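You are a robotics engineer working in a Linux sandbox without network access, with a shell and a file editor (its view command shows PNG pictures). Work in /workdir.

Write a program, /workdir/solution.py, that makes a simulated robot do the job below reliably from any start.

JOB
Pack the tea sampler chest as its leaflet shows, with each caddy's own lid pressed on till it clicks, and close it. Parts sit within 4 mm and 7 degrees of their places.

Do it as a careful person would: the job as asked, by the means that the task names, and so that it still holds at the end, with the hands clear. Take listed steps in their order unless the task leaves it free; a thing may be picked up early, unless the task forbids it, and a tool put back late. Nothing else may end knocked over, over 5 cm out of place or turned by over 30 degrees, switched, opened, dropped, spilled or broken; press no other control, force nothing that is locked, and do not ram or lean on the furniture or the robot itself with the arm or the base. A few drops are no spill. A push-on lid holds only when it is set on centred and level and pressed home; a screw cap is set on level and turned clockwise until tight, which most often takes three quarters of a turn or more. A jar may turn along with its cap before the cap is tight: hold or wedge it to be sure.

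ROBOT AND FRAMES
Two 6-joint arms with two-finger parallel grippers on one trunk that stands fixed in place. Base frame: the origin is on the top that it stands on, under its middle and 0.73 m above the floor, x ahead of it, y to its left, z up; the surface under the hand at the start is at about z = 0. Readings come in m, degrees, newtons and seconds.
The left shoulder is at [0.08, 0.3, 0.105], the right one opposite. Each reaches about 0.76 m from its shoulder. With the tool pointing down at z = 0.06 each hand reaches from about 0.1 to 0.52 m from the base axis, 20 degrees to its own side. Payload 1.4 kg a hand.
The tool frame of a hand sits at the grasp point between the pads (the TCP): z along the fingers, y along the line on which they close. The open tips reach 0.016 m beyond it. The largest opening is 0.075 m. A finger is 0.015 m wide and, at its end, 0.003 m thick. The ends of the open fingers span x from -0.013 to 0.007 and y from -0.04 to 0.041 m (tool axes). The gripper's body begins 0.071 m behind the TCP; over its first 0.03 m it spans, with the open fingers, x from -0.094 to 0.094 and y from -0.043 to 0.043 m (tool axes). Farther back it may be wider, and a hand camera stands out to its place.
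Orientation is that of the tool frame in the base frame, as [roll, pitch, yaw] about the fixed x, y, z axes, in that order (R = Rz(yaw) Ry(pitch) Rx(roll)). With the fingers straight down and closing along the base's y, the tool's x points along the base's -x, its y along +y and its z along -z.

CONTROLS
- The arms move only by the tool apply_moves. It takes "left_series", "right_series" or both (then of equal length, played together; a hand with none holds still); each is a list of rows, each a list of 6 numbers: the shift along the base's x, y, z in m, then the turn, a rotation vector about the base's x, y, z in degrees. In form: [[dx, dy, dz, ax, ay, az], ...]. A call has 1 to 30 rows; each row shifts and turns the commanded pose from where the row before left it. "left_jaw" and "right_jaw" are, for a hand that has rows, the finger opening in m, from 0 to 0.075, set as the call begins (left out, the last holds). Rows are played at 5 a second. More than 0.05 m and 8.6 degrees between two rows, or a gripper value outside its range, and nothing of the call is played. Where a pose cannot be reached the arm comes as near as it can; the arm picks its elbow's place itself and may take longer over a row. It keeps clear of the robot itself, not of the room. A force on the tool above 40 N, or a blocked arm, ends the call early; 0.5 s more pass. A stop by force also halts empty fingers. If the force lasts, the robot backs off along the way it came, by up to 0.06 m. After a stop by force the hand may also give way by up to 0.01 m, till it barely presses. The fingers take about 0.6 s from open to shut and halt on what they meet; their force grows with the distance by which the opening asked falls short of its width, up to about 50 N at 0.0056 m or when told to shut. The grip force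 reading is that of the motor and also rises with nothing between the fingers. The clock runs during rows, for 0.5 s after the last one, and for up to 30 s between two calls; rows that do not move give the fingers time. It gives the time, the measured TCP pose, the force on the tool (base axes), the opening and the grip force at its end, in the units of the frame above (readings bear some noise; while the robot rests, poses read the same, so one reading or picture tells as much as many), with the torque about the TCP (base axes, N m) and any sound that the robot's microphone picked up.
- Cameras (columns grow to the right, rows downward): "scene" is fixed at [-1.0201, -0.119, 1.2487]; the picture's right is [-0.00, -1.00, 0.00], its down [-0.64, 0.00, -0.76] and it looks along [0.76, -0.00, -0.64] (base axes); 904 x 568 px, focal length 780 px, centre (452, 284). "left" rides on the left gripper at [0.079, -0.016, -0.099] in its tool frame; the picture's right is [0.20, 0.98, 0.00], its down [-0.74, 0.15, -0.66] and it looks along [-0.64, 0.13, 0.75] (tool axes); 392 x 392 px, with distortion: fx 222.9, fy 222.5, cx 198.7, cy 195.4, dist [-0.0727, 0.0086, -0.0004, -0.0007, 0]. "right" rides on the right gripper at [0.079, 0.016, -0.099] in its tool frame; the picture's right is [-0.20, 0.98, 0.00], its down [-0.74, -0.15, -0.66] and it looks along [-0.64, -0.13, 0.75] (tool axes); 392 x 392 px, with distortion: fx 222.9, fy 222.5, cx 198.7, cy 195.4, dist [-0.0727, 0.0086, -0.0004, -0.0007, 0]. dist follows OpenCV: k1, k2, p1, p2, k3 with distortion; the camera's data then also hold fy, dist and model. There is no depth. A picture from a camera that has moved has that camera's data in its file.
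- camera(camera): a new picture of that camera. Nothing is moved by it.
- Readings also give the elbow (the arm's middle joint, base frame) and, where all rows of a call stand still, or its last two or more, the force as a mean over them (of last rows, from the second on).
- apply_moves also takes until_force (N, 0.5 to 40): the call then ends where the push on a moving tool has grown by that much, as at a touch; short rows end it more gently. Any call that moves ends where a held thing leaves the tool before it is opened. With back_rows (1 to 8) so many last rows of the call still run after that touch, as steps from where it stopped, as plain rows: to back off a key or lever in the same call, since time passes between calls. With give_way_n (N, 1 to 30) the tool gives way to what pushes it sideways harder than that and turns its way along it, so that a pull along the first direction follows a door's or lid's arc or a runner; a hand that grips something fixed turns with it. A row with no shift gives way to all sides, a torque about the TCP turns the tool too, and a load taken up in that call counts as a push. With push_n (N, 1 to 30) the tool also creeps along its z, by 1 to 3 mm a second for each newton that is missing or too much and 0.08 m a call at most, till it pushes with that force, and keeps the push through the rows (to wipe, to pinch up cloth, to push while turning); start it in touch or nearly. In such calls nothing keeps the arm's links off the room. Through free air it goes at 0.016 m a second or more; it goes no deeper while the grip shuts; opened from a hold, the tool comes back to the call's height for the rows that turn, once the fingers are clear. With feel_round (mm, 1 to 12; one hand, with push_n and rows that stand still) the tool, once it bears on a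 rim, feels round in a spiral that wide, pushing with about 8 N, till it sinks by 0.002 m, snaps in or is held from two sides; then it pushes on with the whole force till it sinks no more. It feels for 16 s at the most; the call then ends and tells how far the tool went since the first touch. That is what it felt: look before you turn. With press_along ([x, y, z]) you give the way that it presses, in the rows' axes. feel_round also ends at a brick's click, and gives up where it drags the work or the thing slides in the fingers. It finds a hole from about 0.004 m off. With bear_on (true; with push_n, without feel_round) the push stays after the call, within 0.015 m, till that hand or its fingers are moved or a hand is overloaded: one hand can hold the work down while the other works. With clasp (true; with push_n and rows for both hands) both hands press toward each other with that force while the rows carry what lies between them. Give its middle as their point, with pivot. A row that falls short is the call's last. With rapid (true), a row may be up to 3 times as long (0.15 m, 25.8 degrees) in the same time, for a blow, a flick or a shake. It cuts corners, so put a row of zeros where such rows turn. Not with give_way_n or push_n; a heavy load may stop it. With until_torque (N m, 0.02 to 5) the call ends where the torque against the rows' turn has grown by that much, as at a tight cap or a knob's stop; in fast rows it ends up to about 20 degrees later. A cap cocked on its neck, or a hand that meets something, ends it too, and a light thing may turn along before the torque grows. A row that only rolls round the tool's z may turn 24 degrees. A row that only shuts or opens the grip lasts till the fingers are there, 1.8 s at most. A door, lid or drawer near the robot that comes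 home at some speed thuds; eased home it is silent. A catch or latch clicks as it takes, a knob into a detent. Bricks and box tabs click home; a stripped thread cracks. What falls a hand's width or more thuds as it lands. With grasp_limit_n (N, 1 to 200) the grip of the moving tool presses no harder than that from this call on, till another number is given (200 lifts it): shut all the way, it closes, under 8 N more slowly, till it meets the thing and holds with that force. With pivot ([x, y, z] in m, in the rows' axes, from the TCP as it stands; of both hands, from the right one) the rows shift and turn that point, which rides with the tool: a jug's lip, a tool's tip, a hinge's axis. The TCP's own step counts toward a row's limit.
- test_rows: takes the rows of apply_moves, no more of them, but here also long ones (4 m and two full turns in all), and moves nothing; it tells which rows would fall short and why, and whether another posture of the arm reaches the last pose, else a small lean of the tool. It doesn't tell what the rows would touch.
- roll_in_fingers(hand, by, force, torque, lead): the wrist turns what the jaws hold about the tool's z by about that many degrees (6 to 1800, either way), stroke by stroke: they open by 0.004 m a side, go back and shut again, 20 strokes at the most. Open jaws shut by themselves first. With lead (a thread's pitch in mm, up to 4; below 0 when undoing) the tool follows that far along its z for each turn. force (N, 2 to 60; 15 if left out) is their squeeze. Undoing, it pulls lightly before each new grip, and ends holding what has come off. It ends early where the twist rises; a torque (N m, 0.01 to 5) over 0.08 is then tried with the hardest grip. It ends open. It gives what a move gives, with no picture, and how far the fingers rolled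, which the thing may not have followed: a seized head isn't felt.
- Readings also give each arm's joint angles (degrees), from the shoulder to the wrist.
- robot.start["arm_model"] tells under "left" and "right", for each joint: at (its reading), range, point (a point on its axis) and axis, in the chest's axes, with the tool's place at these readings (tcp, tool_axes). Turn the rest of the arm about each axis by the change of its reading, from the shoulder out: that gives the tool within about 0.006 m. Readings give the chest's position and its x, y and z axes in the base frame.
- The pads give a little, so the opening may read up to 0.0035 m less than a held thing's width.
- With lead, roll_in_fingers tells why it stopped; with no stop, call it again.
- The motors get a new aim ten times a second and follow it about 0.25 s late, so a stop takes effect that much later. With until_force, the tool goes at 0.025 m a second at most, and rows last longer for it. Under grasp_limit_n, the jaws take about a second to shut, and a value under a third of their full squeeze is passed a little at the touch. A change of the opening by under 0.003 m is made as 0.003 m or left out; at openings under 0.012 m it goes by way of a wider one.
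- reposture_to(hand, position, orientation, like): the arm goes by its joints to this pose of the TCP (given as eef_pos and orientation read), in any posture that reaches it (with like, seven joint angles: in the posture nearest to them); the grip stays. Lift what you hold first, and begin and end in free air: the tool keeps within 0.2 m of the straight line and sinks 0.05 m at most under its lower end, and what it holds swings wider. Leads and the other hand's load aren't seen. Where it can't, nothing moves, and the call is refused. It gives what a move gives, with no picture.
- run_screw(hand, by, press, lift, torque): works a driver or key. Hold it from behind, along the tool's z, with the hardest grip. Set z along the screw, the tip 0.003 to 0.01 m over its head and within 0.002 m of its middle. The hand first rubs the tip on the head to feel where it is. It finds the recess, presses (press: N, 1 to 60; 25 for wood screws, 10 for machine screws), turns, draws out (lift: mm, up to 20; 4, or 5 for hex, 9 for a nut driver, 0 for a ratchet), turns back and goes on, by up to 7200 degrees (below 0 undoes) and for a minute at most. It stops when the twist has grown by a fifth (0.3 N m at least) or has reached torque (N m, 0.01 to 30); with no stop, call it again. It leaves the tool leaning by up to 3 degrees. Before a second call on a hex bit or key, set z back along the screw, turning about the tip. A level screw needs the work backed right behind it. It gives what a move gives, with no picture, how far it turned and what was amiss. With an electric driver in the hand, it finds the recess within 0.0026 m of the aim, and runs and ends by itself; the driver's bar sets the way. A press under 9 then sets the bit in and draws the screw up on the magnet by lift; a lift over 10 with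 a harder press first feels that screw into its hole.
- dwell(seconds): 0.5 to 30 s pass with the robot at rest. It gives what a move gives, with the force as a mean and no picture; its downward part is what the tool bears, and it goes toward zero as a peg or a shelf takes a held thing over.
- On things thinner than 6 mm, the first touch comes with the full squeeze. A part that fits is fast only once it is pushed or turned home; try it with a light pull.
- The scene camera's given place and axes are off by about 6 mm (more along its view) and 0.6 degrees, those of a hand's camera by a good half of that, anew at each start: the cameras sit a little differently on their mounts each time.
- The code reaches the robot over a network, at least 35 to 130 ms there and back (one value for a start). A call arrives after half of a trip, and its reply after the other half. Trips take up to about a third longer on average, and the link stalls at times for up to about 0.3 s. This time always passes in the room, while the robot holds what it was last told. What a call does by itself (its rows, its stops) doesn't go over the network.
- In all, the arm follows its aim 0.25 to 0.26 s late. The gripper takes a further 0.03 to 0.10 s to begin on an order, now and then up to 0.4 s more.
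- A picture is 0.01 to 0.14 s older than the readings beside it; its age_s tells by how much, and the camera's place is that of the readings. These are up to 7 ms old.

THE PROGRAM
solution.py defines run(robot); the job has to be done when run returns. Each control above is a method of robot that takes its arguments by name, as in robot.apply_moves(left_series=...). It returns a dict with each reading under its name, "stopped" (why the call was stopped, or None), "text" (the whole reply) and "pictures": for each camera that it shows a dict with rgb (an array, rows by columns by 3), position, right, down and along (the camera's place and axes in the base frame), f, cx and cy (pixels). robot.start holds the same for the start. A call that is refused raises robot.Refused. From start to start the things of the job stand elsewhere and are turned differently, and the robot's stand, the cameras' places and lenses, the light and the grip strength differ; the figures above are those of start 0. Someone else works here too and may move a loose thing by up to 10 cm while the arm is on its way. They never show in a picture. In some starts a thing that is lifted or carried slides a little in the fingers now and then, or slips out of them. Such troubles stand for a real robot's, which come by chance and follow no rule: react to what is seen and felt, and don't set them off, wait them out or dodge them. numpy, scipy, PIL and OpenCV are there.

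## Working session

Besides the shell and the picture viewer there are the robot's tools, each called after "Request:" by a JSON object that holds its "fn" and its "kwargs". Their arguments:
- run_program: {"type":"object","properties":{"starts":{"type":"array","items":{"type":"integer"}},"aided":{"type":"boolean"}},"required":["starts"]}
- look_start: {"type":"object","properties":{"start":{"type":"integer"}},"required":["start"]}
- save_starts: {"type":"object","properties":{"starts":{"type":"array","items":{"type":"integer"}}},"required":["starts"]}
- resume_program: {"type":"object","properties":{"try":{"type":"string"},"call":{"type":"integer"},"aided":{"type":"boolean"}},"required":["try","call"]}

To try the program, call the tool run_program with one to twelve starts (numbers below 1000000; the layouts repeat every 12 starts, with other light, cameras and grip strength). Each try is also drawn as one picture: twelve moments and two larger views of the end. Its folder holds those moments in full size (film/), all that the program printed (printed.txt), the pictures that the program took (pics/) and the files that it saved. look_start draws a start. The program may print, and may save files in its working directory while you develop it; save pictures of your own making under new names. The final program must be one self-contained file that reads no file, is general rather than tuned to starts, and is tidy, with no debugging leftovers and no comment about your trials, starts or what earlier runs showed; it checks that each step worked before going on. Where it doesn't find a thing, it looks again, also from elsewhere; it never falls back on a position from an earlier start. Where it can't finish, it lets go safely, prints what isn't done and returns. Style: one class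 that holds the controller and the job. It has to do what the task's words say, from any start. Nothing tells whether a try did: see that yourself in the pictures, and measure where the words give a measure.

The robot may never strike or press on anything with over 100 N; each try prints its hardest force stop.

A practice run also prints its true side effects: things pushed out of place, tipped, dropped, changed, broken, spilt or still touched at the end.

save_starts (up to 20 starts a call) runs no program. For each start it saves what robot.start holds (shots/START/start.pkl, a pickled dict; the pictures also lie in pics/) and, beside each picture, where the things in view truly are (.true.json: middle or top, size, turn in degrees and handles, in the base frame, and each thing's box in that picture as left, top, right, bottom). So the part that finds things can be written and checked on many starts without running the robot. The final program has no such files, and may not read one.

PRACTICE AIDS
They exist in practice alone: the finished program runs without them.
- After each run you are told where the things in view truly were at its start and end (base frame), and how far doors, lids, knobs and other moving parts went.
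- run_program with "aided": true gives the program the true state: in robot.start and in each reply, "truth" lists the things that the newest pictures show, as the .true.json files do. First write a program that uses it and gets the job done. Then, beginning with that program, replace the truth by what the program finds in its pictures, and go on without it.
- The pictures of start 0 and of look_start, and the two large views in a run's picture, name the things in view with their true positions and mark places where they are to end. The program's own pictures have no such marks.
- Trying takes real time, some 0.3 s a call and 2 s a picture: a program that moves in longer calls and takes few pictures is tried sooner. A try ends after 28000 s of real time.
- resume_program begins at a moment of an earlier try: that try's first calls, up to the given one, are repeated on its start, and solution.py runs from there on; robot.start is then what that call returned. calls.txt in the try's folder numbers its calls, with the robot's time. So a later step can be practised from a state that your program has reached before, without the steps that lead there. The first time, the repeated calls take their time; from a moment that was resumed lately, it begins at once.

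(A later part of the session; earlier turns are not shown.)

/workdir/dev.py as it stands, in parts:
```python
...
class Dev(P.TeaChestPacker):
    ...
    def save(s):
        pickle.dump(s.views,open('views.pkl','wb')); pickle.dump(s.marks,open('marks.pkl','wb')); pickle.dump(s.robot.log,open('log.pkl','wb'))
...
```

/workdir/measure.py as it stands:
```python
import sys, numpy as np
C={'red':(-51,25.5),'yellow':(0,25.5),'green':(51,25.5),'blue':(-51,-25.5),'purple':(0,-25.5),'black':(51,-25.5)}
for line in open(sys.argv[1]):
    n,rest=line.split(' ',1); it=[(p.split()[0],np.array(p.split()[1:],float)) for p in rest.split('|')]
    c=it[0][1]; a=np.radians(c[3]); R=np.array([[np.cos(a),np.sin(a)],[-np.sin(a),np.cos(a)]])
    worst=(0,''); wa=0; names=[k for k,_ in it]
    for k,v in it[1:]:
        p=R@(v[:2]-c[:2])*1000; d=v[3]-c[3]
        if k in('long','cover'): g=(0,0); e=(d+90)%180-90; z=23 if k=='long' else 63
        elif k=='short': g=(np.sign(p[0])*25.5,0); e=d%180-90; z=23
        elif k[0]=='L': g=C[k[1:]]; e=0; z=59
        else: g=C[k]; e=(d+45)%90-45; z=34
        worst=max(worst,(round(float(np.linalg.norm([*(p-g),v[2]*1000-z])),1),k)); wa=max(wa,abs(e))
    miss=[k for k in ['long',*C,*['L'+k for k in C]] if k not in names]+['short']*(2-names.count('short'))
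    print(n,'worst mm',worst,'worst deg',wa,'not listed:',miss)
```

View /workdir/v/leaflets.png

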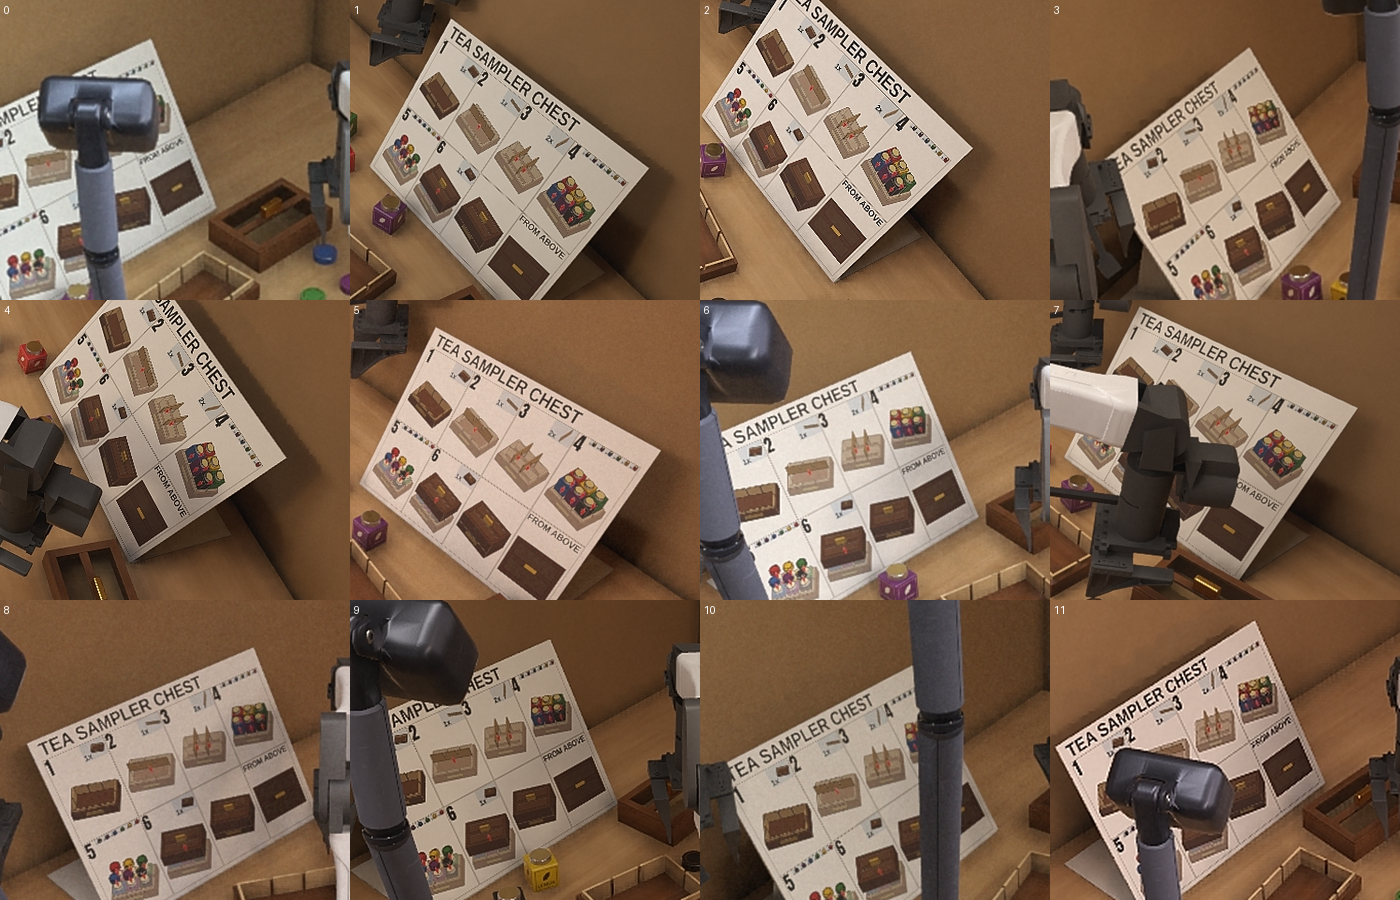

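Request:
{"fn": "run_program", "kwargs": {"starts": [126,127,128,129,130,131,132,133,134,135,136,137], "aided": false}}

```text
start 126: the program ran to its end; ended at 756 s after 395 calls; force stops 0; side effects: none; picture: runs/046_start126/film.png
truly, at the start (base frame, m): sampler chest middle [0.376, -0.215, 0.02], turned -59.0 degrees; long divider middle [0.171, -0.104, 0.022], turned -37.0 degrees; short divider middle [0.131, -0.156, 0.022], turned -37.0 degrees; short divider middle [0.151, -0.13, 0.022], turned -37.0 degrees; small red caddy middle [0.309, 0.057, 0.028], turned -38.0 degrees; small yellow caddy middle [0.295, -0.054, 0.028], turned -37.0 degrees; small green caddy middle [0.236, 0.158, 0.028], turned -44.0 degrees; small blue caddy middle [0.133, 0.036, 0.028], turned -12.0 degrees; small purple caddy middle [0.428, -0.055, 0.028], turned -46.0 degrees; small black caddy middle [0.204, -0.003, 0.028], turned -70.0 degrees; glazed chest lid middle [0.623, -0.298, 0.033], turned -50.0 degrees; red caddy lid middle [0.439, -0.485, 0.007], turned -9.0 degrees; yellow caddy lid middle [0.53, -0.503, 0.007], turned -33.0 degrees; green caddy lid middle [0.28, -0.373, 0.007], turned -59.0 degrees; blue caddy lid middle [0.413, -0.383, 0.007], turned -55.0 degrees; purple caddy lid middle [0.549, -0.396, 0.007], turned -19.0 degrees
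truly, at the end (base frame, m): sampler chest middle [0.372, -0.213, 0.02], turned -59.0 degrees; long divider middle [0.372, -0.212, 0.023], turned 121.0 degrees; short divider middle [0.385, -0.235, 0.023], turned -149.0 degrees; short divider middle [0.359, -0.191, 0.023], turned -149.0 degrees; small red caddy middle [0.367, -0.156, 0.034], turned -59.0 degrees; small yellow caddy middle [0.393, -0.199, 0.034], turned -59.0 degrees; small green caddy middle [0.419, -0.243, 0.034], turned -59.0 degrees; small blue caddy middle [0.323, -0.182, 0.034], turned -59.0 degrees; small black caddy middle [0.376, -0.271, 0.034], turned -149.0 degrees; glazed chest lid middle [0.371, -0.213, 0.063], turned -59.0 degrees; red caddy lid middle [0.367, -0.156, 0.059], turned 68.0 degrees; yellow caddy lid middle [0.393, -0.199, 0.059], turned -1.0 degrees; green caddy lid middle [0.419, -0.243, 0.059], turned 2.0 degrees; blue caddy lid middle [0.323, -0.182, 0.059], turned -24.0 degrees; purple caddy lid middle [0.35, -0.226, 0.059], turned -17.0 degrees; black caddy lid middle [0.376, -0.271, 0.059], turned -74.0 degrees
The chest is packed and closed.

start 127: the program ran to its end; ended at 718 s after 372 calls; force stops 0; side effects: none; picture: runs/046_start127/film.png
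truly, at the start (base frame, m): sampler chest middle [0.326, -0.148, 0.02], turned -45.0 degrees; long divider middle [0.176, -0.158, 0.022], turned -54.0 degrees; short divider middle [0.123, -0.197, 0.022], turned -54.0 degrees; short divider middle [0.15, -0.178, 0.022], turned -54.0 degrees; small red caddy middle [0.284, 0.106, 0.028], turned -58.0 degrees; small yellow caddy middle [0.268, -0.008, 0.028], turned -48.0 degrees; small green caddy middle [0.211, 0.16, 0.028], turned -33.0 degrees; small blue caddy middle [0.096, 0.089, 0.028], turned -28.0 degrees; small purple caddy middle [0.369, -0.016, 0.028], turned -57.0 degrees; small black caddy middle [0.17, -0.006, 0.028], turned -62.0 degrees; glazed chest lid middle [0.567, -0.247, 0.033], turned -36.0 degrees; red caddy lid middle [0.45, -0.486, 0.007], turned -14.0 degrees; yellow caddy lid middle [0.533, -0.422, 0.007], turned -61.0 degrees; green caddy lid middle [0.259, -0.341, 0.007], turned -22.0 degrees; blue caddy lid middle [0.5, -0.351, 0.007], turned -68.0 degrees; purple caddy lid middle [0.359, -0.329, 0.007], turned -59.0 degrees
truly, at the end (base frame, m): sampler chest middle [0.324, -0.149, 0.02], turned -45.0 degrees; small red caddy middle [0.304, -0.096, 0.034], turned -45.0 degrees; small yellow caddy middle [0.341, -0.13, 0.034], turned -135.0 degrees; small green caddy middle [0.377, -0.167, 0.034], turned -45.0 degrees; glazed chest lid middle [0.324, -0.149, 0.063], turned -45.0 degrees; red caddy lid middle [0.304, -0.096, 0.059], turned 17.0 degrees; yellow caddy lid middle [0.341, -0.13, 0.059], turned -122.0 degrees; green caddy lid middle [0.377, -0.167, 0.059], turned 23.0 degrees; blue caddy lid middle [0.269, -0.13, 0.059], turned 37.0 degrees; purple caddy lid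 middle [0.305, -0.167, 0.059], turned -29.0 degrees; black caddy lid middle [0.341, -0.204, 0.059], turned -50.0 degrees; divider rack middle [0.15, -0.178, 0.007], turned -53.0 degrees; tall water glass middle [-0.057, 0.226, 0.044], turned -45.0 degrees; short brew glass middle [-0.092, 0.106, 0.032], turned -45.0 degrees; drip flask middle [-0.17, 0.17, 0.04], turned -45.0 degrees; leaflet middle [0.554, 0.037, 0.133], turned -46.0 degrees
The chest is packed and closed.

start 128: the program ran to its end; ended at 736 s after 384 calls; force stops 0; side effects: none; picture: runs/046_start128/film.png
truly, at the start (base frame, m): sampler chest middle [0.372, -0.207, 0.02], turned -72.0 degrees; long divider middle [0.135, -0.078, 0.022], turned -44.0 degrees; short divider middle [0.089, -0.125, 0.022], turned -44.0 degrees; short divider middle [0.112, -0.102, 0.022], turned -44.0 degrees; small red caddy middle [0.249, 0.021, 0.028], turned -52.0 degrees; small yellow caddy middle [0.25, -0.085, 0.028], turned -65.0 degrees; small green caddy middle [0.287, 0.113, 0.028], turned -46.0 degrees; small blue caddy middle [0.192, 0.094, 0.028], turned -40.0 degrees; small purple caddy middle [0.321, -0.05, 0.028], turned -28.0 degrees; small black caddy middle [0.164, -0.029, 0.028], turned -48.0 degrees; glazed chest lid middle [0.575, -0.342, 0.033], turned -46.0 degrees; red caddy lid middle [0.353, -0.484, 0.007], turned -37.0 degrees; yellow caddy lid middle [0.549, -0.48, 0.007], turned -44.0 degrees; green caddy lid middle [0.293, -0.403, 0.007], turned -51.0 degrees; blue caddy lid middle [0.495, -0.403, 0.007], turned -37.0 degrees; purple caddy lid middle [0.462, -0.471, 0.007], turned -61.0 degrees
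truly, at the end (base frame, m): sampler chest middle [0.311, -0.224, 0.02], turned -73.0 degrees; long divider middle [0.31, -0.224, 0.023], turned -73.0 degrees; short divider middle [0.318, -0.249, 0.023], turned -162.0 degrees; short divider middle [0.303, -0.2, 0.023], turned 18.0 degrees; small red caddy middle [0.318, -0.167, 0.034], turned -162.0 degrees; small yellow caddy middle [0.333, -0.216, 0.034], turned -73.0 degrees; small green caddy middle [0.349, -0.266, 0.034], turned -73.0 degrees; small blue caddy middle [0.271, -0.185, 0.034], turned -163.0 degrees; small purple caddy middle [0.286, -0.234, 0.034], turned 17.0 degrees; small black caddy middle [0.302, -0.281, 0.034], turned -72.0 degrees; glazed chest lid middle [0.31, -0.224, 0.063], turned -73.0 degrees; red caddy lid middle [0.318, -0.167, 0.059], turned 21.0 degrees; yellow caddy lid middle [0.333, -0.216, 0.059], turned -42.0 degrees; green caddy lid middle [0.349, -0.266, 0.059], turned -35.0 degrees; blue caddy lid middle [0.271, -0.185, 0.059], turned 112.0 degrees; purple caddy lid middle [0.286, -0.234, 0.059], turned -59.0 degrees
The chest is packed and closed.

start 129: the program ran to its end; ended at 806 s after 409 calls; force stops 0; side effects: none; picture: runs/046_start129/film.png
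truly, at the start (base frame, m): sampler chest middle [0.37, -0.219, 0.02], turned -58.0 degrees; long divider middle [0.166, -0.12, 0.022], turned -52.0 degrees; short divider middle [0.114, -0.161, 0.022], turned -52.0 degrees; short divider middle [0.14, -0.14, 0.022], turned -52.0 degrees; small red caddy middle [0.3, 0.069, 0.028], turned -63.0 degrees; small yellow caddy middle [0.446, -0.063, 0.028], turned -69.0 degrees; small green caddy middle [0.257, 0.142, 0.028], turned -18.0 degrees; small blue caddy middle [0.106, 0.035, 0.028], turned -63.0 degrees; small purple caddy middle [0.26, -0.073, 0.028], turned -44.0 degrees; small black caddy middle [0.357, -0.019, 0.028], turned -75.0 degrees; glazed chest lid middle [0.625, -0.29, 0.033], turned -42.0 degrees; red caddy lid middle [0.4, -0.459, 0.007], turned -44.0 degrees; yellow caddy lid middle [0.53, -0.448, 0.007], turned -57.0 degrees; green caddy lid middle [0.303, -0.379, 0.007], turned -52.0 degrees; blue caddy lid middle [0.553, -0.371, 0.007], turned -39.0 degrees; purple caddy lid middle [0.441, -0.411, 0.007], turned -25.0 degrees
truly, at the end (base frame, m): sampler chest middle [0.368, -0.216, 0.02], turned -58.0 degrees; long divider middle [0.368, -0.216, 0.023], turned 122.0 degrees; short divider middle [0.354, -0.194, 0.023], turned -148.0 degrees; short divider middle [0.382, -0.237, 0.023], turned -148.0 degrees; small red caddy middle [0.362, -0.159, 0.034], turned -58.0 degrees; small yellow caddy middle [0.389, -0.201, 0.034], turned -58.0 degrees; small green caddy middle [0.417, -0.246, 0.034], turned -148.0 degrees; small blue caddy middle [0.319, -0.187, 0.034], turned -146.0 degrees; small purple caddy middle [0.346, -0.229, 0.034], turned -58.0 degrees; small black caddy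 middle [0.373, -0.273, 0.034], turned -58.0 degrees; glazed chest lid middle [0.368, -0.216, 0.063], turned -58.0 degrees; red caddy lid middle [0.362, -0.159, 0.059], turned 16.0 degrees; yellow caddy lid middle [0.389, -0.201, 0.059], turned 79.0 degrees; green caddy lid middle [0.417, -0.246, 0.059], turned -21.0 degrees; blue caddy lid middle [0.319, -0.187, 0.059], turned 97.0 degrees; purple caddy lid middle [0.346, -0.229, 0.059], turned 5.0 degrees
The chest is packed and closed.

start 130: the program ran to its end; ended at 796 s after 402 calls; force stops 0; side effects: none; picture: runs/046_start130/film.png
truly, at the start (base frame, m): sampler chest middle [0.334, -0.206, 0.02], turned -37.0 degrees; long divider middle [0.115, -0.113, 0.022], turned -33.0 degrees; short divider middle [0.079, -0.168, 0.022], turned -33.0 degrees; short divider middle [0.097, -0.14, 0.022], turned -33.0 degrees; small red caddy middle [0.258, 0.002, 0.028], turned -45.0 degrees; small yellow caddy middle [0.244, -0.098, 0.028], turned -66.0 degrees; small green caddy middle [0.206, 0.069, 0.028], turned -54.0 degrees; small blue caddy middle [0.162, 0.012, 0.028], turned -48.0 degrees; small purple caddy middle [0.305, -0.04, 0.028], turned -51.0 degrees; small black caddy middle [0.205, -0.035, 0.028], turned -45.0 degrees; glazed chest lid middle [0.574, -0.344, 0.033], turned -46.0 degrees; red caddy lid middle [0.358, -0.537, 0.007], turned -62.0 degrees; yellow caddy lid middle [0.515, -0.488, 0.007], turned -6.0 degrees; green caddy lid middle [0.305, -0.345, 0.007], turned -73.0 degrees; blue caddy lid middle [0.362, -0.42, 0.007], turned -32.0 degrees; purple caddy lid middle [0.393, -0.479, 0.007], turned -31.0 degrees
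truly, at the end (base frame, m): sampler chest middle [0.33, -0.205, 0.02], turned -37.0 degrees; long divider middle [0.33, -0.205, 0.023], turned 143.0 degrees; short divider middle [0.351, -0.22, 0.023], turned -127.0 degrees; short divider middle [0.31, -0.19, 0.023], turned -127.0 degrees; small red caddy middle [0.305, -0.155, 0.034], turned -127.0 degrees; small yellow caddy middle [0.345, -0.186, 0.034], turned -36.0 degrees; small green caddy middle [0.385, -0.216, 0.034], turned -127.0 degrees; small blue caddy middle [0.274, -0.197, 0.034], turned -37.0 degrees; small purple caddy middle [0.314, -0.226, 0.034], turned -127.0 degrees; small black caddy middle [0.355, -0.256, 0.034], turned -127.0 degrees; glazed chest lid middle [0.33, -0.206, 0.063], turned -37.0 degrees; red caddy lid middle [0.305, -0.155, 0.059], turned 20.0 degrees; yellow caddy lid middle [0.345, -0.186, 0.059], turned -28.0 degrees; green caddy lid middle [0.385, -0.216, 0.059], turned -34.0 degrees; blue caddy lid middle [0.274, -0.197, 0.059], turned 35.0 degrees; purple caddy lid middle [0.314, -0.226, 0.059], turned 6.0 degrees
Trouble: the red caddy slipped out of the fingers.
Trouble: the blue lid slipped out of the fingers.
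The chest is packed and closed.

start 131: the program ran to its end; ended at 786 s after 409 calls; force stops 0; side effects: none; picture: runs/046_start131/film.png
truly, at the start (base frame, m): sampler chest middle [0.36, -0.123, 0.02], turned -35.0 degrees; long divider middle [0.11, -0.107, 0.022], turned -33.0 degrees; short divider middle [0.074, -0.162, 0.022], turned -33.0 degrees; short divider middle [0.092, -0.134, 0.022], turned -33.0 degrees; small red caddy middle [0.294, 0.142, 0.028], turned -40.0 degrees; small yellow caddy middle [0.242, -0.045, 0.028], turned -62.0 degrees; small green caddy middle [0.206, 0.165, 0.028], turned -37.0 degrees; small blue caddy middle [0.254, 0.084, 0.028], turned -19.0 degrees; small purple caddy middle [0.296, 0.023, 0.028], turned -39.0 degrees; small black caddy middle [0.184, 0.02, 0.028], turned -73.0 degrees; glazed chest lid middle [0.556, -0.233, 0.033], turned -46.0 degrees; red caddy lid middle [0.386, -0.476, 0.007], turned -10.0 degrees; yellow caddy lid middle [0.524, -0.401, 0.007], turned -42.0 degrees; green caddy lid middle [0.365, -0.292, 0.007], turned -20.0 degrees; blue caddy lid middle [0.49, -0.317, 0.007], turned -30.0 degrees; purple caddy lid middle [0.404, -0.379, 0.007], turned -71.0 degrees
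truly, at the end (base frame, m): sampler chest middle [0.353, -0.122, 0.02], turned -36.0 degrees; long divider middle [0.353, -0.122, 0.023], turned 144.0 degrees; short divider middle [0.332, -0.107, 0.023], turned -126.0 degrees; small red caddy middle [0.325, -0.072, 0.034], turned -126.0 degrees; small yellow caddy middle [0.369, -0.102, 0.034], turned -36.0 degrees; small green caddy middle [0.409, -0.134, 0.034], turned 144.0 degrees; small blue caddy middle [0.297, -0.115, 0.034], turned -126.0 degrees; small purple caddy middle [0.339, -0.144, 0.034], turned -126.0 degrees; small black caddy middle [0.378, -0.173, 0.034], turned -126.0 degrees; glazed chest lid middle [0.353, -0.123, 0.063], turned -36.0 degrees; red caddy lid middle [0.325, -0.072, 0.059], turned 59.0 degrees; yellow caddy lid middle [0.369, -0.102, 0.059], turned 72.0 degrees; green caddy lid middle [0.409, -0.134, 0.059], turned 20.0 degrees; blue caddy lid middle [0.297, -0.115, 0.059], turned 115.0 degrees; purple caddy lid middle [0.339, -0.144, 0.059], turned -17.0 degrees; black caddy lid middle [0.378, -0.173, 0.059], turned -41.0 degrees
The chest is packed and closed.

start 132: the program ran to its end; ended at 816 s after 419 calls; force stops 0; side effects: none; picture: runs/046_start132/film.png
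truly, at the start (base frame, m): sampler chest middle [0.371, -0.062, 0.02], turned -41.0 degrees; long divider middle [0.165, -0.124, 0.022], turned -34.0 degrees; short divider middle [0.129, -0.179, 0.022], turned -34.0 degrees; short divider middle [0.147, -0.152, 0.022], turned -34.0 degrees; small red caddy middle [0.266, 0.162, 0.028], turned -49.0 degrees; small yellow caddy middle [0.19, -0.031, 0.028], turned -11.0 degrees; small green caddy middle [0.294, 0.274, 0.028], turned -24.0 degrees; small blue caddy middle [0.111, 0.056, 0.028], turned -30.0 degrees; small purple caddy middle [0.352, 0.111, 0.028], turned -18.0 degrees; small black caddy middle [0.198, 0.104, 0.028], turned -68.0 degrees; glazed chest lid middle [0.554, -0.183, 0.033], turned -46.0 degrees; red caddy lid middle [0.345, -0.343, 0.007], turned -75.0 degrees; yellow caddy lid middle [0.483, -0.359, 0.007], turned -24.0 degrees; green caddy lid middle [0.387, -0.244, 0.007], turned -30.0 degrees; blue caddy lid middle [0.495, -0.269, 0.007], turned -34.0 degrees; purple caddy lid middle [0.42, -0.307, 0.007], turned -62.0 degrees
truly, at the end (base frame, m): sampler chest middle [0.37, -0.062, 0.02], turned -41.0 degrees; long divider middle [0.37, -0.062, 0.023], turned 139.0 degrees; small red caddy middle [0.348, -0.011, 0.034], turned -41.0 degrees; small yellow caddy middle [0.385, -0.044, 0.034], turned -41.0 degrees; small green caddy middle [0.424, -0.078, 0.034], turned -41.0 degrees; small blue caddy middle [0.315, -0.046, 0.034], turned -41.0 degrees; small purple caddy middle [0.353, -0.082, 0.034], turned -42.0 degrees; small black caddy middle [0.393, -0.116, 0.034], turned -41.0 degrees; glazed chest lid middle [0.37, -0.062, 0.063], turned -41.0 degrees; red caddy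 lid middle [0.348, -0.011, 0.059], turned -131.0 degrees; yellow caddy lid middle [0.385, -0.044, 0.059], turned 11.0 degrees; green caddy lid middle [0.424, -0.078, 0.059], turned -11.0 degrees; blue caddy lid middle [0.315, -0.046, 0.059], turned -47.0 degrees; purple caddy lid middle [0.353, -0.082, 0.059], turned -28.0 degrees; black caddy lid middle [0.393, -0.116, 0.059], turned -41.0 degrees; divider rack middle [0.147, -0.152, 0.007], turned -33.0 degrees
The chest is packed and closed.

start 133: the program ran to its end; ended at 764 s after 395 calls; force stops 0; side effects: none; picture: runs/046_start133/film.png
truly, at the start (base frame, m): sampler chest middle [0.338, -0.225, 0.02], turned -34.0 degrees; long divider middle [0.135, -0.098, 0.022], turned -20.0 degrees; short divider middle [0.113, -0.16, 0.022], turned -20.0 degrees; short divider middle [0.124, -0.129, 0.022], turned -20.0 degrees; small red caddy middle [0.283, 0.019, 0.028], turned -53.0 degrees; small yellow caddy middle [0.266, -0.093, 0.028], turned -12.0 degrees; small green caddy middle [0.262, 0.113, 0.028], turned -23.0 degrees; small blue caddy middle [0.163, 0.075, 0.028], turned -67.0 degrees; small purple caddy middle [0.403, -0.096, 0.028], turned -25.0 degrees; small black caddy middle [0.207, -0.018, 0.028], turned -30.0 degrees; glazed chest lid middle [0.577, -0.327, 0.033], turned -47.0 degrees; red caddy lid middle [0.386, -0.559, 0.007], turned -17.0 degrees; yellow caddy lid middle [0.483, -0.501, 0.007], turned -23.0 degrees; green caddy lid middle [0.308, -0.437, 0.007], turned -20.0 degrees; blue caddy lid middle [0.472, -0.397, 0.007], turned -53.0 degrees; purple caddy lid middle [0.402, -0.464, 0.007], turned -52.0 degrees
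truly, at the end (base frame, m): sampler chest middle [0.295, -0.303, 0.02], turned -35.0 degrees; long divider middle [0.295, -0.302, 0.023], turned 145.0 degrees; short divider middle [0.274, -0.288, 0.023], turned 55.0 degrees; small red caddy middle [0.267, -0.252, 0.034], turned 145.0 degrees; small yellow caddy middle [0.309, -0.28, 0.034], turned -125.0 degrees; small green caddy middle [0.349, -0.311, 0.034], turned -125.0 degrees; small blue caddy middle [0.238, -0.294, 0.034], turned -125.0 degrees; small purple caddy middle [0.281, -0.323, 0.034], turned -34.0 degrees; small black caddy middle [0.323, -0.354, 0.034], turned -125.0 degrees; glazed chest lid middle [0.295, -0.303, 0.063], turned -35.0 degrees; red caddy lid middle [0.267, -0.252, 0.059], turned 39.0 degrees; yellow caddy lid middle [0.309, -0.28, 0.059], turned 78.0 degrees; green caddy lid middle [0.349, -0.311, 0.059], turned 51.0 degrees; blue caddy lid middle [0.238, -0.294, 0.059], turned 48.0 degrees; purple caddy lid middle [0.281, -0.323, 0.059], turned -41.0 degrees; black caddy lid middle [0.323, -0.354, 0.059], turned -75.0 degrees
The chest is packed and closed.

start 134: the program ran to its end; ended at 756 s after 392 calls; force stops 0; side effects: none; picture: runs/046_start134/film.png
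truly, at the start (base frame, m): sampler chest middle [0.345, -0.195, 0.02], turned -52.0 degrees; long divider middle [0.145, -0.108, 0.022], turned -41.0 degrees; short divider middle [0.102, -0.158, 0.022], turned -41.0 degrees; short divider middle [0.124, -0.133, 0.022], turned -41.0 degrees; small red caddy middle [0.249, 0.012, 0.028], turned -47.0 degrees; small yellow caddy middle [0.242, -0.088, 0.028], turned -44.0 degrees; small green caddy middle [0.102, 0.07, 0.028], turned -69.0 degrees; small blue caddy middle [0.196, 0.062, 0.028], turned -54.0 degrees; small purple caddy middle [0.349, -0.026, 0.028], turned -67.0 degrees; small black caddy middle [0.175, -0.02, 0.028], turned -50.0 degrees; glazed chest lid middle [0.621, -0.347, 0.033], turned -57.0 degrees; red caddy lid middle [0.429, -0.553, 0.007], turned -20.0 degrees; yellow caddy lid middle [0.531, -0.471, 0.007], turned -46.0 degrees; green caddy lid middle [0.257, -0.411, 0.007], turned -22.0 degrees; blue caddy lid middle [0.491, -0.405, 0.007], turned -17.0 degrees; purple caddy lid middle [0.355, -0.45, 0.007], turned -28.0 degrees
truly, at the end (base frame, m): sampler chest middle [0.338, -0.191, 0.02], turned -53.0 degrees; long divider middle [0.337, -0.191, 0.023], turned 127.0 degrees; short divider middle [0.322, -0.17, 0.023], turned -143.0 degrees; short divider middle [0.353, -0.211, 0.023], turned -143.0 degrees; small red caddy middle [0.326, -0.136, 0.034], turned -142.0 degrees; small yellow caddy middle [0.357, -0.175, 0.034], turned -53.0 degrees; small green caddy middle [0.388, -0.216, 0.034], turned -143.0 degrees; small blue caddy middle [0.286, -0.167, 0.034], turned -53.0 degrees; small purple caddy middle [0.316, -0.207, 0.034], turned 37.0 degrees; small black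 caddy middle [0.348, -0.248, 0.034], turned -53.0 degrees; glazed chest lid middle [0.337, -0.191, 0.063], turned -53.0 degrees; red caddy lid middle [0.326, -0.136, 0.059], turned -30.0 degrees; yellow caddy lid middle [0.357, -0.175, 0.059], turned -10.0 degrees; green caddy lid middle [0.388, -0.216, 0.059], turned 31.0 degrees; blue caddy lid middle [0.286, -0.167, 0.059], turned 81.0 degrees; purple caddy lid middle [0.316, -0.207, 0.059], turned 25.0 degrees
The chest is packed and closed.

start 135: the program ran to its end; ended at 791 s after 394 calls; force stops 0; side effects: none; picture: runs/046_start135/film.png
truly, at the start (base frame, m): sampler chest middle [0.312, -0.278, 0.02], turned -34.0 degrees; long divider middle [0.153, -0.137, 0.022], turned -51.0 degrees; short divider middle [0.102, -0.179, 0.022], turned -51.0 degrees; short divider middle [0.127, -0.158, 0.022], turned -51.0 degrees; small red caddy middle [0.251, 0.024, 0.028], turned -50.0 degrees; small yellow caddy middle [0.283, -0.102, 0.028], turned -56.0 degrees; small green caddy middle [0.187, 0.094, 0.028], turned -25.0 degrees; small blue caddy middle [0.132, -0.012, 0.028], turned -26.0 degrees; small purple caddy middle [0.329, -0.041, 0.028], turned -64.0 degrees; small black caddy middle [0.209, -0.062, 0.028], turned -47.0 degrees; glazed chest lid middle [0.61, -0.311, 0.033], turned -38.0 degrees; red caddy lid middle [0.353, -0.554, 0.007], turned -38.0 degrees; yellow caddy lid middle [0.55, -0.501, 0.007], turned -69.0 degrees; green caddy lid middle [0.253, -0.416, 0.007], turned -64.0 degrees; blue caddy lid middle [0.489, -0.416, 0.007], turned -46.0 degrees; purple caddy lid middle [0.448, -0.463, 0.007], turned -69.0 degrees
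truly, at the end (base frame, m): sampler chest middle [0.307, -0.277, 0.02], turned -35.0 degrees; long divider middle [0.307, -0.277, 0.023], turned 145.0 degrees; short divider middle [0.328, -0.291, 0.023], turned -125.0 degrees; short divider middle [0.286, -0.262, 0.023], turned -125.0 degrees; small red caddy middle [0.281, -0.226, 0.034], turned -124.0 degrees; small yellow caddy middle [0.322, -0.254, 0.034], turned -35.0 degrees; small green caddy middle [0.362, -0.284, 0.034], turned -35.0 degrees; small blue caddy middle [0.249, -0.268, 0.034], turned -125.0 degrees; small purple caddy middle [0.291, -0.298, 0.034], turned -125.0 degrees; small black caddy middle [0.333, -0.328, 0.034], turned -125.0 degrees; glazed chest lid middle [0.307, -0.277, 0.063], turned -35.0 degrees; red caddy lid middle [0.281, -0.226, 0.059], turned 17.0 degrees; yellow caddy lid middle [0.322, -0.254, 0.059], turned -43.0 degrees; green caddy lid middle [0.362, -0.284, 0.059], turned -22.0 degrees; blue caddy lid middle [0.249, -0.268, 0.059], turned -51.0 degrees; purple caddy lid middle [0.291, -0.298, 0.059], turned -44.0 degrees
Trouble: the purple caddy slipped out of the fingers.
The chest is packed and closed.

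start 136: the program ran to its end; ended at 765 s after 395 calls; force stops 0; side effects: none; picture: runs/046_start136/film.png
truly, at the start (base frame, m): sampler chest middle [0.36, -0.16, 0.02], turned -57.0 degrees; long divider middle [0.185, -0.161, 0.022], turned -43.0 degrees; short divider middle [0.14, -0.209, 0.022], turned -43.0 degrees; short divider middle [0.162, -0.185, 0.022], turned -43.0 degrees; small red caddy middle [0.297, 0.146, 0.028], turned -41.0 degrees; small yellow caddy middle [0.223, -0.093, 0.028], turned -45.0 degrees; small green caddy middle [0.194, 0.147, 0.028], turned -50.0 degrees; small blue caddy middle [0.114, 0.112, 0.028], turned -52.0 degrees; small purple caddy middle [0.389, -0.019, 0.028], turned -48.0 degrees; small black caddy middle [0.197, 0.058, 0.028], turned -42.0 degrees; glazed chest lid middle [0.592, -0.275, 0.033], turned -51.0 degrees; red caddy lid middle [0.459, -0.449, 0.007], turned -18.0 degrees; yellow caddy lid middle [0.528, -0.404, 0.007], turned -57.0 degrees; green caddy lid middle [0.286, -0.353, 0.007], turned -33.0 degrees; blue caddy lid middle [0.397, -0.327, 0.007], turned -38.0 degrees; purple caddy lid middle [0.351, -0.447, 0.007], turned -36.0 degrees
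truly, at the end (base frame, m): sampler chest middle [0.354, -0.156, 0.02], turned -57.0 degrees; long divider middle [0.354, -0.156, 0.023], turned -57.0 degrees; short divider middle [0.34, -0.134, 0.023], turned 33.0 degrees; small red caddy middle [0.347, -0.101, 0.034], turned -147.0 degrees; small yellow caddy middle [0.375, -0.144, 0.034], turned -57.0 degrees; small green caddy middle [0.402, -0.186, 0.034], turned -57.0 degrees; small blue caddy middle [0.304, -0.127, 0.034], turned -147.0 degrees; glazed chest lid middle [0.354, -0.157, 0.063], turned -57.0 degrees; red caddy lid middle [0.347, -0.101, 0.059], turned 77.0 degrees; yellow caddy lid middle [0.375, -0.144, 0.059], turned 81.0 degrees; green caddy lid middle [0.402, -0.186, 0.059], turned 0.0 degrees; blue caddy lid middle [0.304, -0.127, 0.059], turned -20.0 degrees; purple caddy lid middle [0.333, -0.171, 0.059], turned 8.0 degrees; black caddy lid middle [0.361, -0.214, 0.059], turned 52.0 degrees; divider rack middle [0.162, -0.186, 0.007], turned -43.0 degrees; tall water glass middle [-0.057, 0.226, 0.044], turned -45.0 degrees
The chest is packed and closed.

start 137: the program ran to its end; ended at 816 s after 414 calls; force stops 0; side effects: none; picture: runs/046_start137/film.png
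truly, at the start (base frame, m): sampler chest middle [0.337, -0.238, 0.02], turned -54.0 degrees; long divider middle [0.177, -0.116, 0.022], turned -62.0 degrees; short divider middle [0.119, -0.148, 0.022], turned -62.0 degrees; short divider middle [0.148, -0.132, 0.022], turned -62.0 degrees; small red caddy middle [0.281, 0.021, 0.028], turned -49.0 degrees; small yellow caddy middle [0.259, -0.084, 0.028], turned -42.0 degrees; small green caddy middle [0.248, 0.142, 0.028], turned -60.0 degrees; small blue caddy middle [0.164, 0.076, 0.028], turned -27.0 degrees; small purple caddy middle [0.359, -0.104, 0.028], turned -47.0 degrees; small black caddy middle [0.222, -0.028, 0.028], turned -36.0 degrees; glazed chest lid middle [0.573, -0.334, 0.033], turned -52.0 degrees; yellow caddy lid middle [0.538, -0.476, 0.007], turned -51.0 degrees; green caddy lid middle [0.344, -0.425, 0.007], turned -62.0 degrees; blue caddy lid middle [0.479, -0.404, 0.007], turned -53.0 degrees; purple caddy lid middle [0.44, -0.45, 0.007], turned -52.0 degrees; black caddy lid middle [0.429, -0.355, 0.007], turned -57.0 degrees
truly, at the end (base frame, m): sampler chest middle [0.336, -0.236, 0.02], turned -55.0 degrees; long divider middle [0.335, -0.237, 0.023], turned 125.0 degrees; short divider middle [0.321, -0.215, 0.023], turned -144.0 degrees; short divider middle [0.351, -0.257, 0.023], turned -145.0 degrees; small red caddy middle [0.327, -0.178, 0.034], turned -145.0 degrees; small yellow caddy middle [0.357, -0.219, 0.034], turned 36.0 degrees; small green caddy middle [0.384, -0.264, 0.034], turned 35.0 degrees; small blue caddy middle [0.284, -0.21, 0.034], turned -145.0 degrees; small purple caddy middle [0.314, -0.251, 0.034], turned -55.0 degrees; small black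 caddy middle [0.345, -0.294, 0.034], turned -55.0 degrees; glazed chest lid middle [0.335, -0.236, 0.063], turned -55.0 degrees; red caddy lid middle [0.327, -0.178, 0.059], turned -31.0 degrees; yellow caddy lid middle [0.357, -0.219, 0.059], turned 103.0 degrees; green caddy lid middle [0.384, -0.264, 0.059], turned -14.0 degrees; blue caddy lid middle [0.284, -0.21, 0.059], turned 71.0 degrees; purple caddy lid middle [0.314, -0.251, 0.059], turned -3.0 degrees
Trouble: the green caddy slipped out of the fingers.
The chest is packed and closed.
```

```bash
cd /workdir && cat > ends046.txt <<'EOF'
126 chest .372 -.213 .02 -59|long .372 -.212 .023 121|short .385 -.235 .023 -149|short .359 -.191 .023 -149|red .367 -.156 .034 -59|yellow .393 -.199 .034 -59|green .419 -.243 .034 -59|blue .323 -.182 .034 -59|black .376 -.271 .034 -149|cover .371 -.213 .063 -59|Lred .367 -.156 .059 0|Lyellow .393 -.199 .059 0|Lgreen .419 -.243 .059 0|Lblue .323 -.182 .059 0|Lpurple .35 -.226 .059 0|Lblack .376 -.271 .059 0
127 chest .324 -.149 .02 -45|red .304 -.096 .034 -45|yellow .341 -.13 .034 -135|green .377 -.167 .034 -45|cover .324 -.149 .063 -45|Lred .304 -.096 .059 0|Lyellow .341 -.13 .059 0|Lgreen .377 -.167 .059 0|Lblue .269 -.13 .059 0|Lpurple .305 -.167 .059 0|Lblack .341 -.204 .059 0
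128 chest .311 -.224 .02 -73|long .31 -.224 .023 -73|short .318 -.249 .023 -162|short .303 -.2 .023 18|red .318 -.167 .034 -162|yellow .333 -.216 .034 -73|green .349 -.266 .034 -73|blue .271 -.185 .034 -163|purple .286 -.234 .034 17|black .302 -.281 .034 -72|cover .31 -.224 .063 -73|Lred .318 -.167 .059 0|Lyellow .333 -.216 .059 0|Lgreen .349 -.266 .059 0|Lblue .271 -.185 .059 0|Lpurple .286 -.234 .059 0
129 chest .368 -.216 .02 -58|long .368 -.216 .023 122|short .354 -.194 .023 -148|short .382 -.237 .023 -148|red .362 -.159 .034 -58|yellow .389 -.201 .034 -58|green .417 -.246 .034 -148|blue .319 -.187 .034 -146|purple .346 -.229 .034 -58|black .373 -.273 .034 -58|cover .368 -.216 .063 -58|Lred .362 -.159 .059 0|Lyellow .389 -.201 .059 0|Lgreen .417 -.246 .059 0|Lblue .319 -.187 .059 0|Lpurple .346 -.229 .059 0
130 chest .33 -.205 .02 -37|long .33 -.205 .023 143|short .351 -.22 .023 -127|short .31 -.19 .023 -127|red .305 -.155 .034 -127|yellow .345 -.186 .034 -36|green .385 -.216 .034 -127|blue .274 -.197 .034 -37|purple .314 -.226 .034 -127|black .355 -.256 .034 -127|cover .33 -.206 .063 -37|Lred .305 -.155 .059 0|Lyellow .345 -.186 .059 0|Lgreen .385 -.216 .059 0|Lblue .274 -.197 .059 0|Lpurple .314 -.226 .059 0
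131 chest .353 -.122 .02 -36|long .353 -.122 .023 144|short .332 -.107 .023 -126|red .325 -.072 .034 -126|yellow .369 -.102 .034 -36|green .409 -.134 .034 144|blue .297 -.115 .034 -126|purple .339 -.144 .034 -126|black .378 -.173 .034 -126|cover .353 -.123 .063 -36|Lred .325 -.072 .059 0|Lyellow .369 -.102 .059 0|Lgreen .409 -.134 .059 0|Lblue .297 -.115 .059 0|Lpurple .339 -.144 .059 0|Lblack .378 -.173 .059 0
132 chest .37 -.062 .02 -41|long .37 -.062 .023 139|red .348 -.011 .034 -41|yellow .385 -.044 .034 -41|green .424 -.078 .034 -41|blue .315 -.046 .034 -41|purple .353 -.082 .034 -42|black .393 -.116 .034 -41|cover .37 -.062 .063 -41|Lred .348 -.011 .059 0|Lyellow .385 -.044 .059 0|Lgreen .424 -.078 .059 0|Lblue .315 -.046 .059 0|Lpurple .353 -.082 .059 0|Lblack .393 -.116 .059 0
133 chest .295 -.303 .02 -35|long .295 -.302 .023 145|short .274 -.288 .023 55|red .267 -.252 .034 145|yellow .309 -.28 .034 -125|green .349 -.311 .034 -125|blue .238 -.294 .034 -125|purple .281 -.323 .034 -34|black .323 -.354 .034 -125|cover .295 -.303 .063 -35|Lred .267 -.252 .059 0|Lyellow .309 -.28 .059 0|Lgreen .349 -.311 .059 0|Lblue .238 -.294 .059 0|Lpurple .281 -.323 .059 0|Lblack .323 -.354 .059 0
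134 chest .338 -.191 .02 -53|long .337 -.191 .023 127|short .322 -.17 .023 -143|short .353 -.211 .023 -143|red .326 -.136 .034 -142|yellow .357 -.175 .034 -53|green .388 -.216 .034 -143|blue .286 -.167 .034 -53|purple .316 -.207 .034 37|black .348 -.248 .034 -53|cover .337 -.191 .063 -53|Lred .326 -.136 .059 0|Lyellow .357 -.175 .059 0|Lgreen .388 -.216 .059 0|Lblue .286 -.167 .059 0|Lpurple .316 -.207 .059 0
135 chest .307 -.277 .02 -35|long .307 -.277 .023 145|short .328 -.291 .023 -125|short .286 -.262 .023 -125|red .281 -.226 .034 -124|yellow .322 -.254 .034 -35|green .362 -.284 .034 -35|blue .249 -.268 .034 -125|purple .291 -.298 .034 -125|black .333 -.328 .034 -125|cover .307 -.277 .063 -35|Lred .281 -.226 .059 0|Lyellow .322 -.254 .059 0|Lgreen .362 -.284 .059 0|Lblue .249 -.268 .059 0|Lpurple .291 -.298 .059 0
136 chest .354 -.156 .02 -57|long .354 -.156 .023 -57|short .34 -.134 .023 33|red .347 -.101 .034 -147|yellow .375 -.144 .034 -57|green .402 -.186 .034 -57|blue .304 -.127 .034 -147|cover .354 -.157 .063 -57|Lred .347 -.101 .059 0|Lyellow .375 -.144 .059 0|Lgreen .402 -.186 .059 0|Lblue .304 -.127 .059 0|Lpurple .333 -.171 .059 0|Lblack .361 -.214 .059 0
137 chest .336 -.236 .02 -55|long .335 -.237 .023 125|short .321 -.215 .023 -144|short .351 -.257 .023 -145|red .327 -.178 .034 -145|yellow .357 -.219 .034 36|green .384 -.264 .034 35|blue .284 -.21 .034 -145|purple .314 -.251 .034 -55|black .345 -.294 .034 -55|cover .335 -.236 .063 -55|Lred .327 -.178 .059 0|Lyellow .357 -.219 .059 0|Lgreen .384 -.264 .059 0|Lblue .284 -.21 .059 0|Lpurple .314 -.251 .059 0
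EOF
python measure.py ends046.txt; ls runs/046_start128/film runs/046_start128/pics | head -24; ls runs/046_start128/pics | wc -l; md5sum solution.py runs/046_start128/solution.py
python - <<'EOF'
from PIL import Image, ImageDraw
S=[126,127,129,130,131,132,134,135,136,137]
out=Image.new('RGB',(1280,1000))
for i,s in enumerate(S):
    im=Image.open(f'/workdir/runs/046_start{s}/film.png').convert('RGB')
    x,y=(i%2)*640,(i//2)*200
    out.paste(im.crop((0,0,320,200)),(x,y)); out.paste(im.crop((960,400,1280,600)),(x+320,y))
    ImageDraw.Draw(out).text((x+280,y+4),str(s),fill='white')
out.save('/workdir/v/firstlast046.png')
EOF
```

```text
126 worst mm (1.3, 'green') worst deg 0 not listed: ['purple']
127 worst mm (2.3, 'red') worst deg 0 not listed: ['long', 'blue', 'purple', 'black', 'short', 'short']
128 worst mm (2.6, 'red') worst deg 1.0 not listed: ['Lblack']
129 worst mm (1.6, 'yellow') worst deg 2.0 not listed: ['Lblack']
130 worst mm (2.3, 'blue') worst deg 1.0 not listed: ['Lblack']
131 worst mm (2.7, 'green') worst deg 0 not listed: ['short']
132 worst mm (2.2, 'green') worst deg 1.0 not listed: ['short', 'short']
133 worst mm (2.4, 'green') worst deg 1.0 not listed: ['short']
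134 worst mm (2.0, 'red') worst deg 1.0 not listed: ['Lblack']
135 worst mm (2.1, 'yellow') worst deg 1.0 not listed: ['Lblack']
136 worst mm (1.9, 'yellow') worst deg 0 not listed: ['purple', 'black', 'short']
137 worst mm (2.4, 'yellow') worst deg 1.0 not listed: ['Lblack']
runs/046_start128/film:
00_0s.png
01_30s.png
02_54s.png
03_120s.png
04_153s.png
05_192s.png
06_239s.png
07_305s.png
08_378s.png
09_495s.png
10_612s.png
11_736s.png

runs/046_start128/pics:
000_left.json
000_left.png
000_right.json
000_right.png
000_scene.json
000_scene.png
001_left.json
001_left.png
003_left.json
208
4b3a7449871e9f879c3fcdd945ed65a2  solution.py
4b3a7449871e9f879c3fcdd945ed65a2  runs/046_start128/solution.py
```

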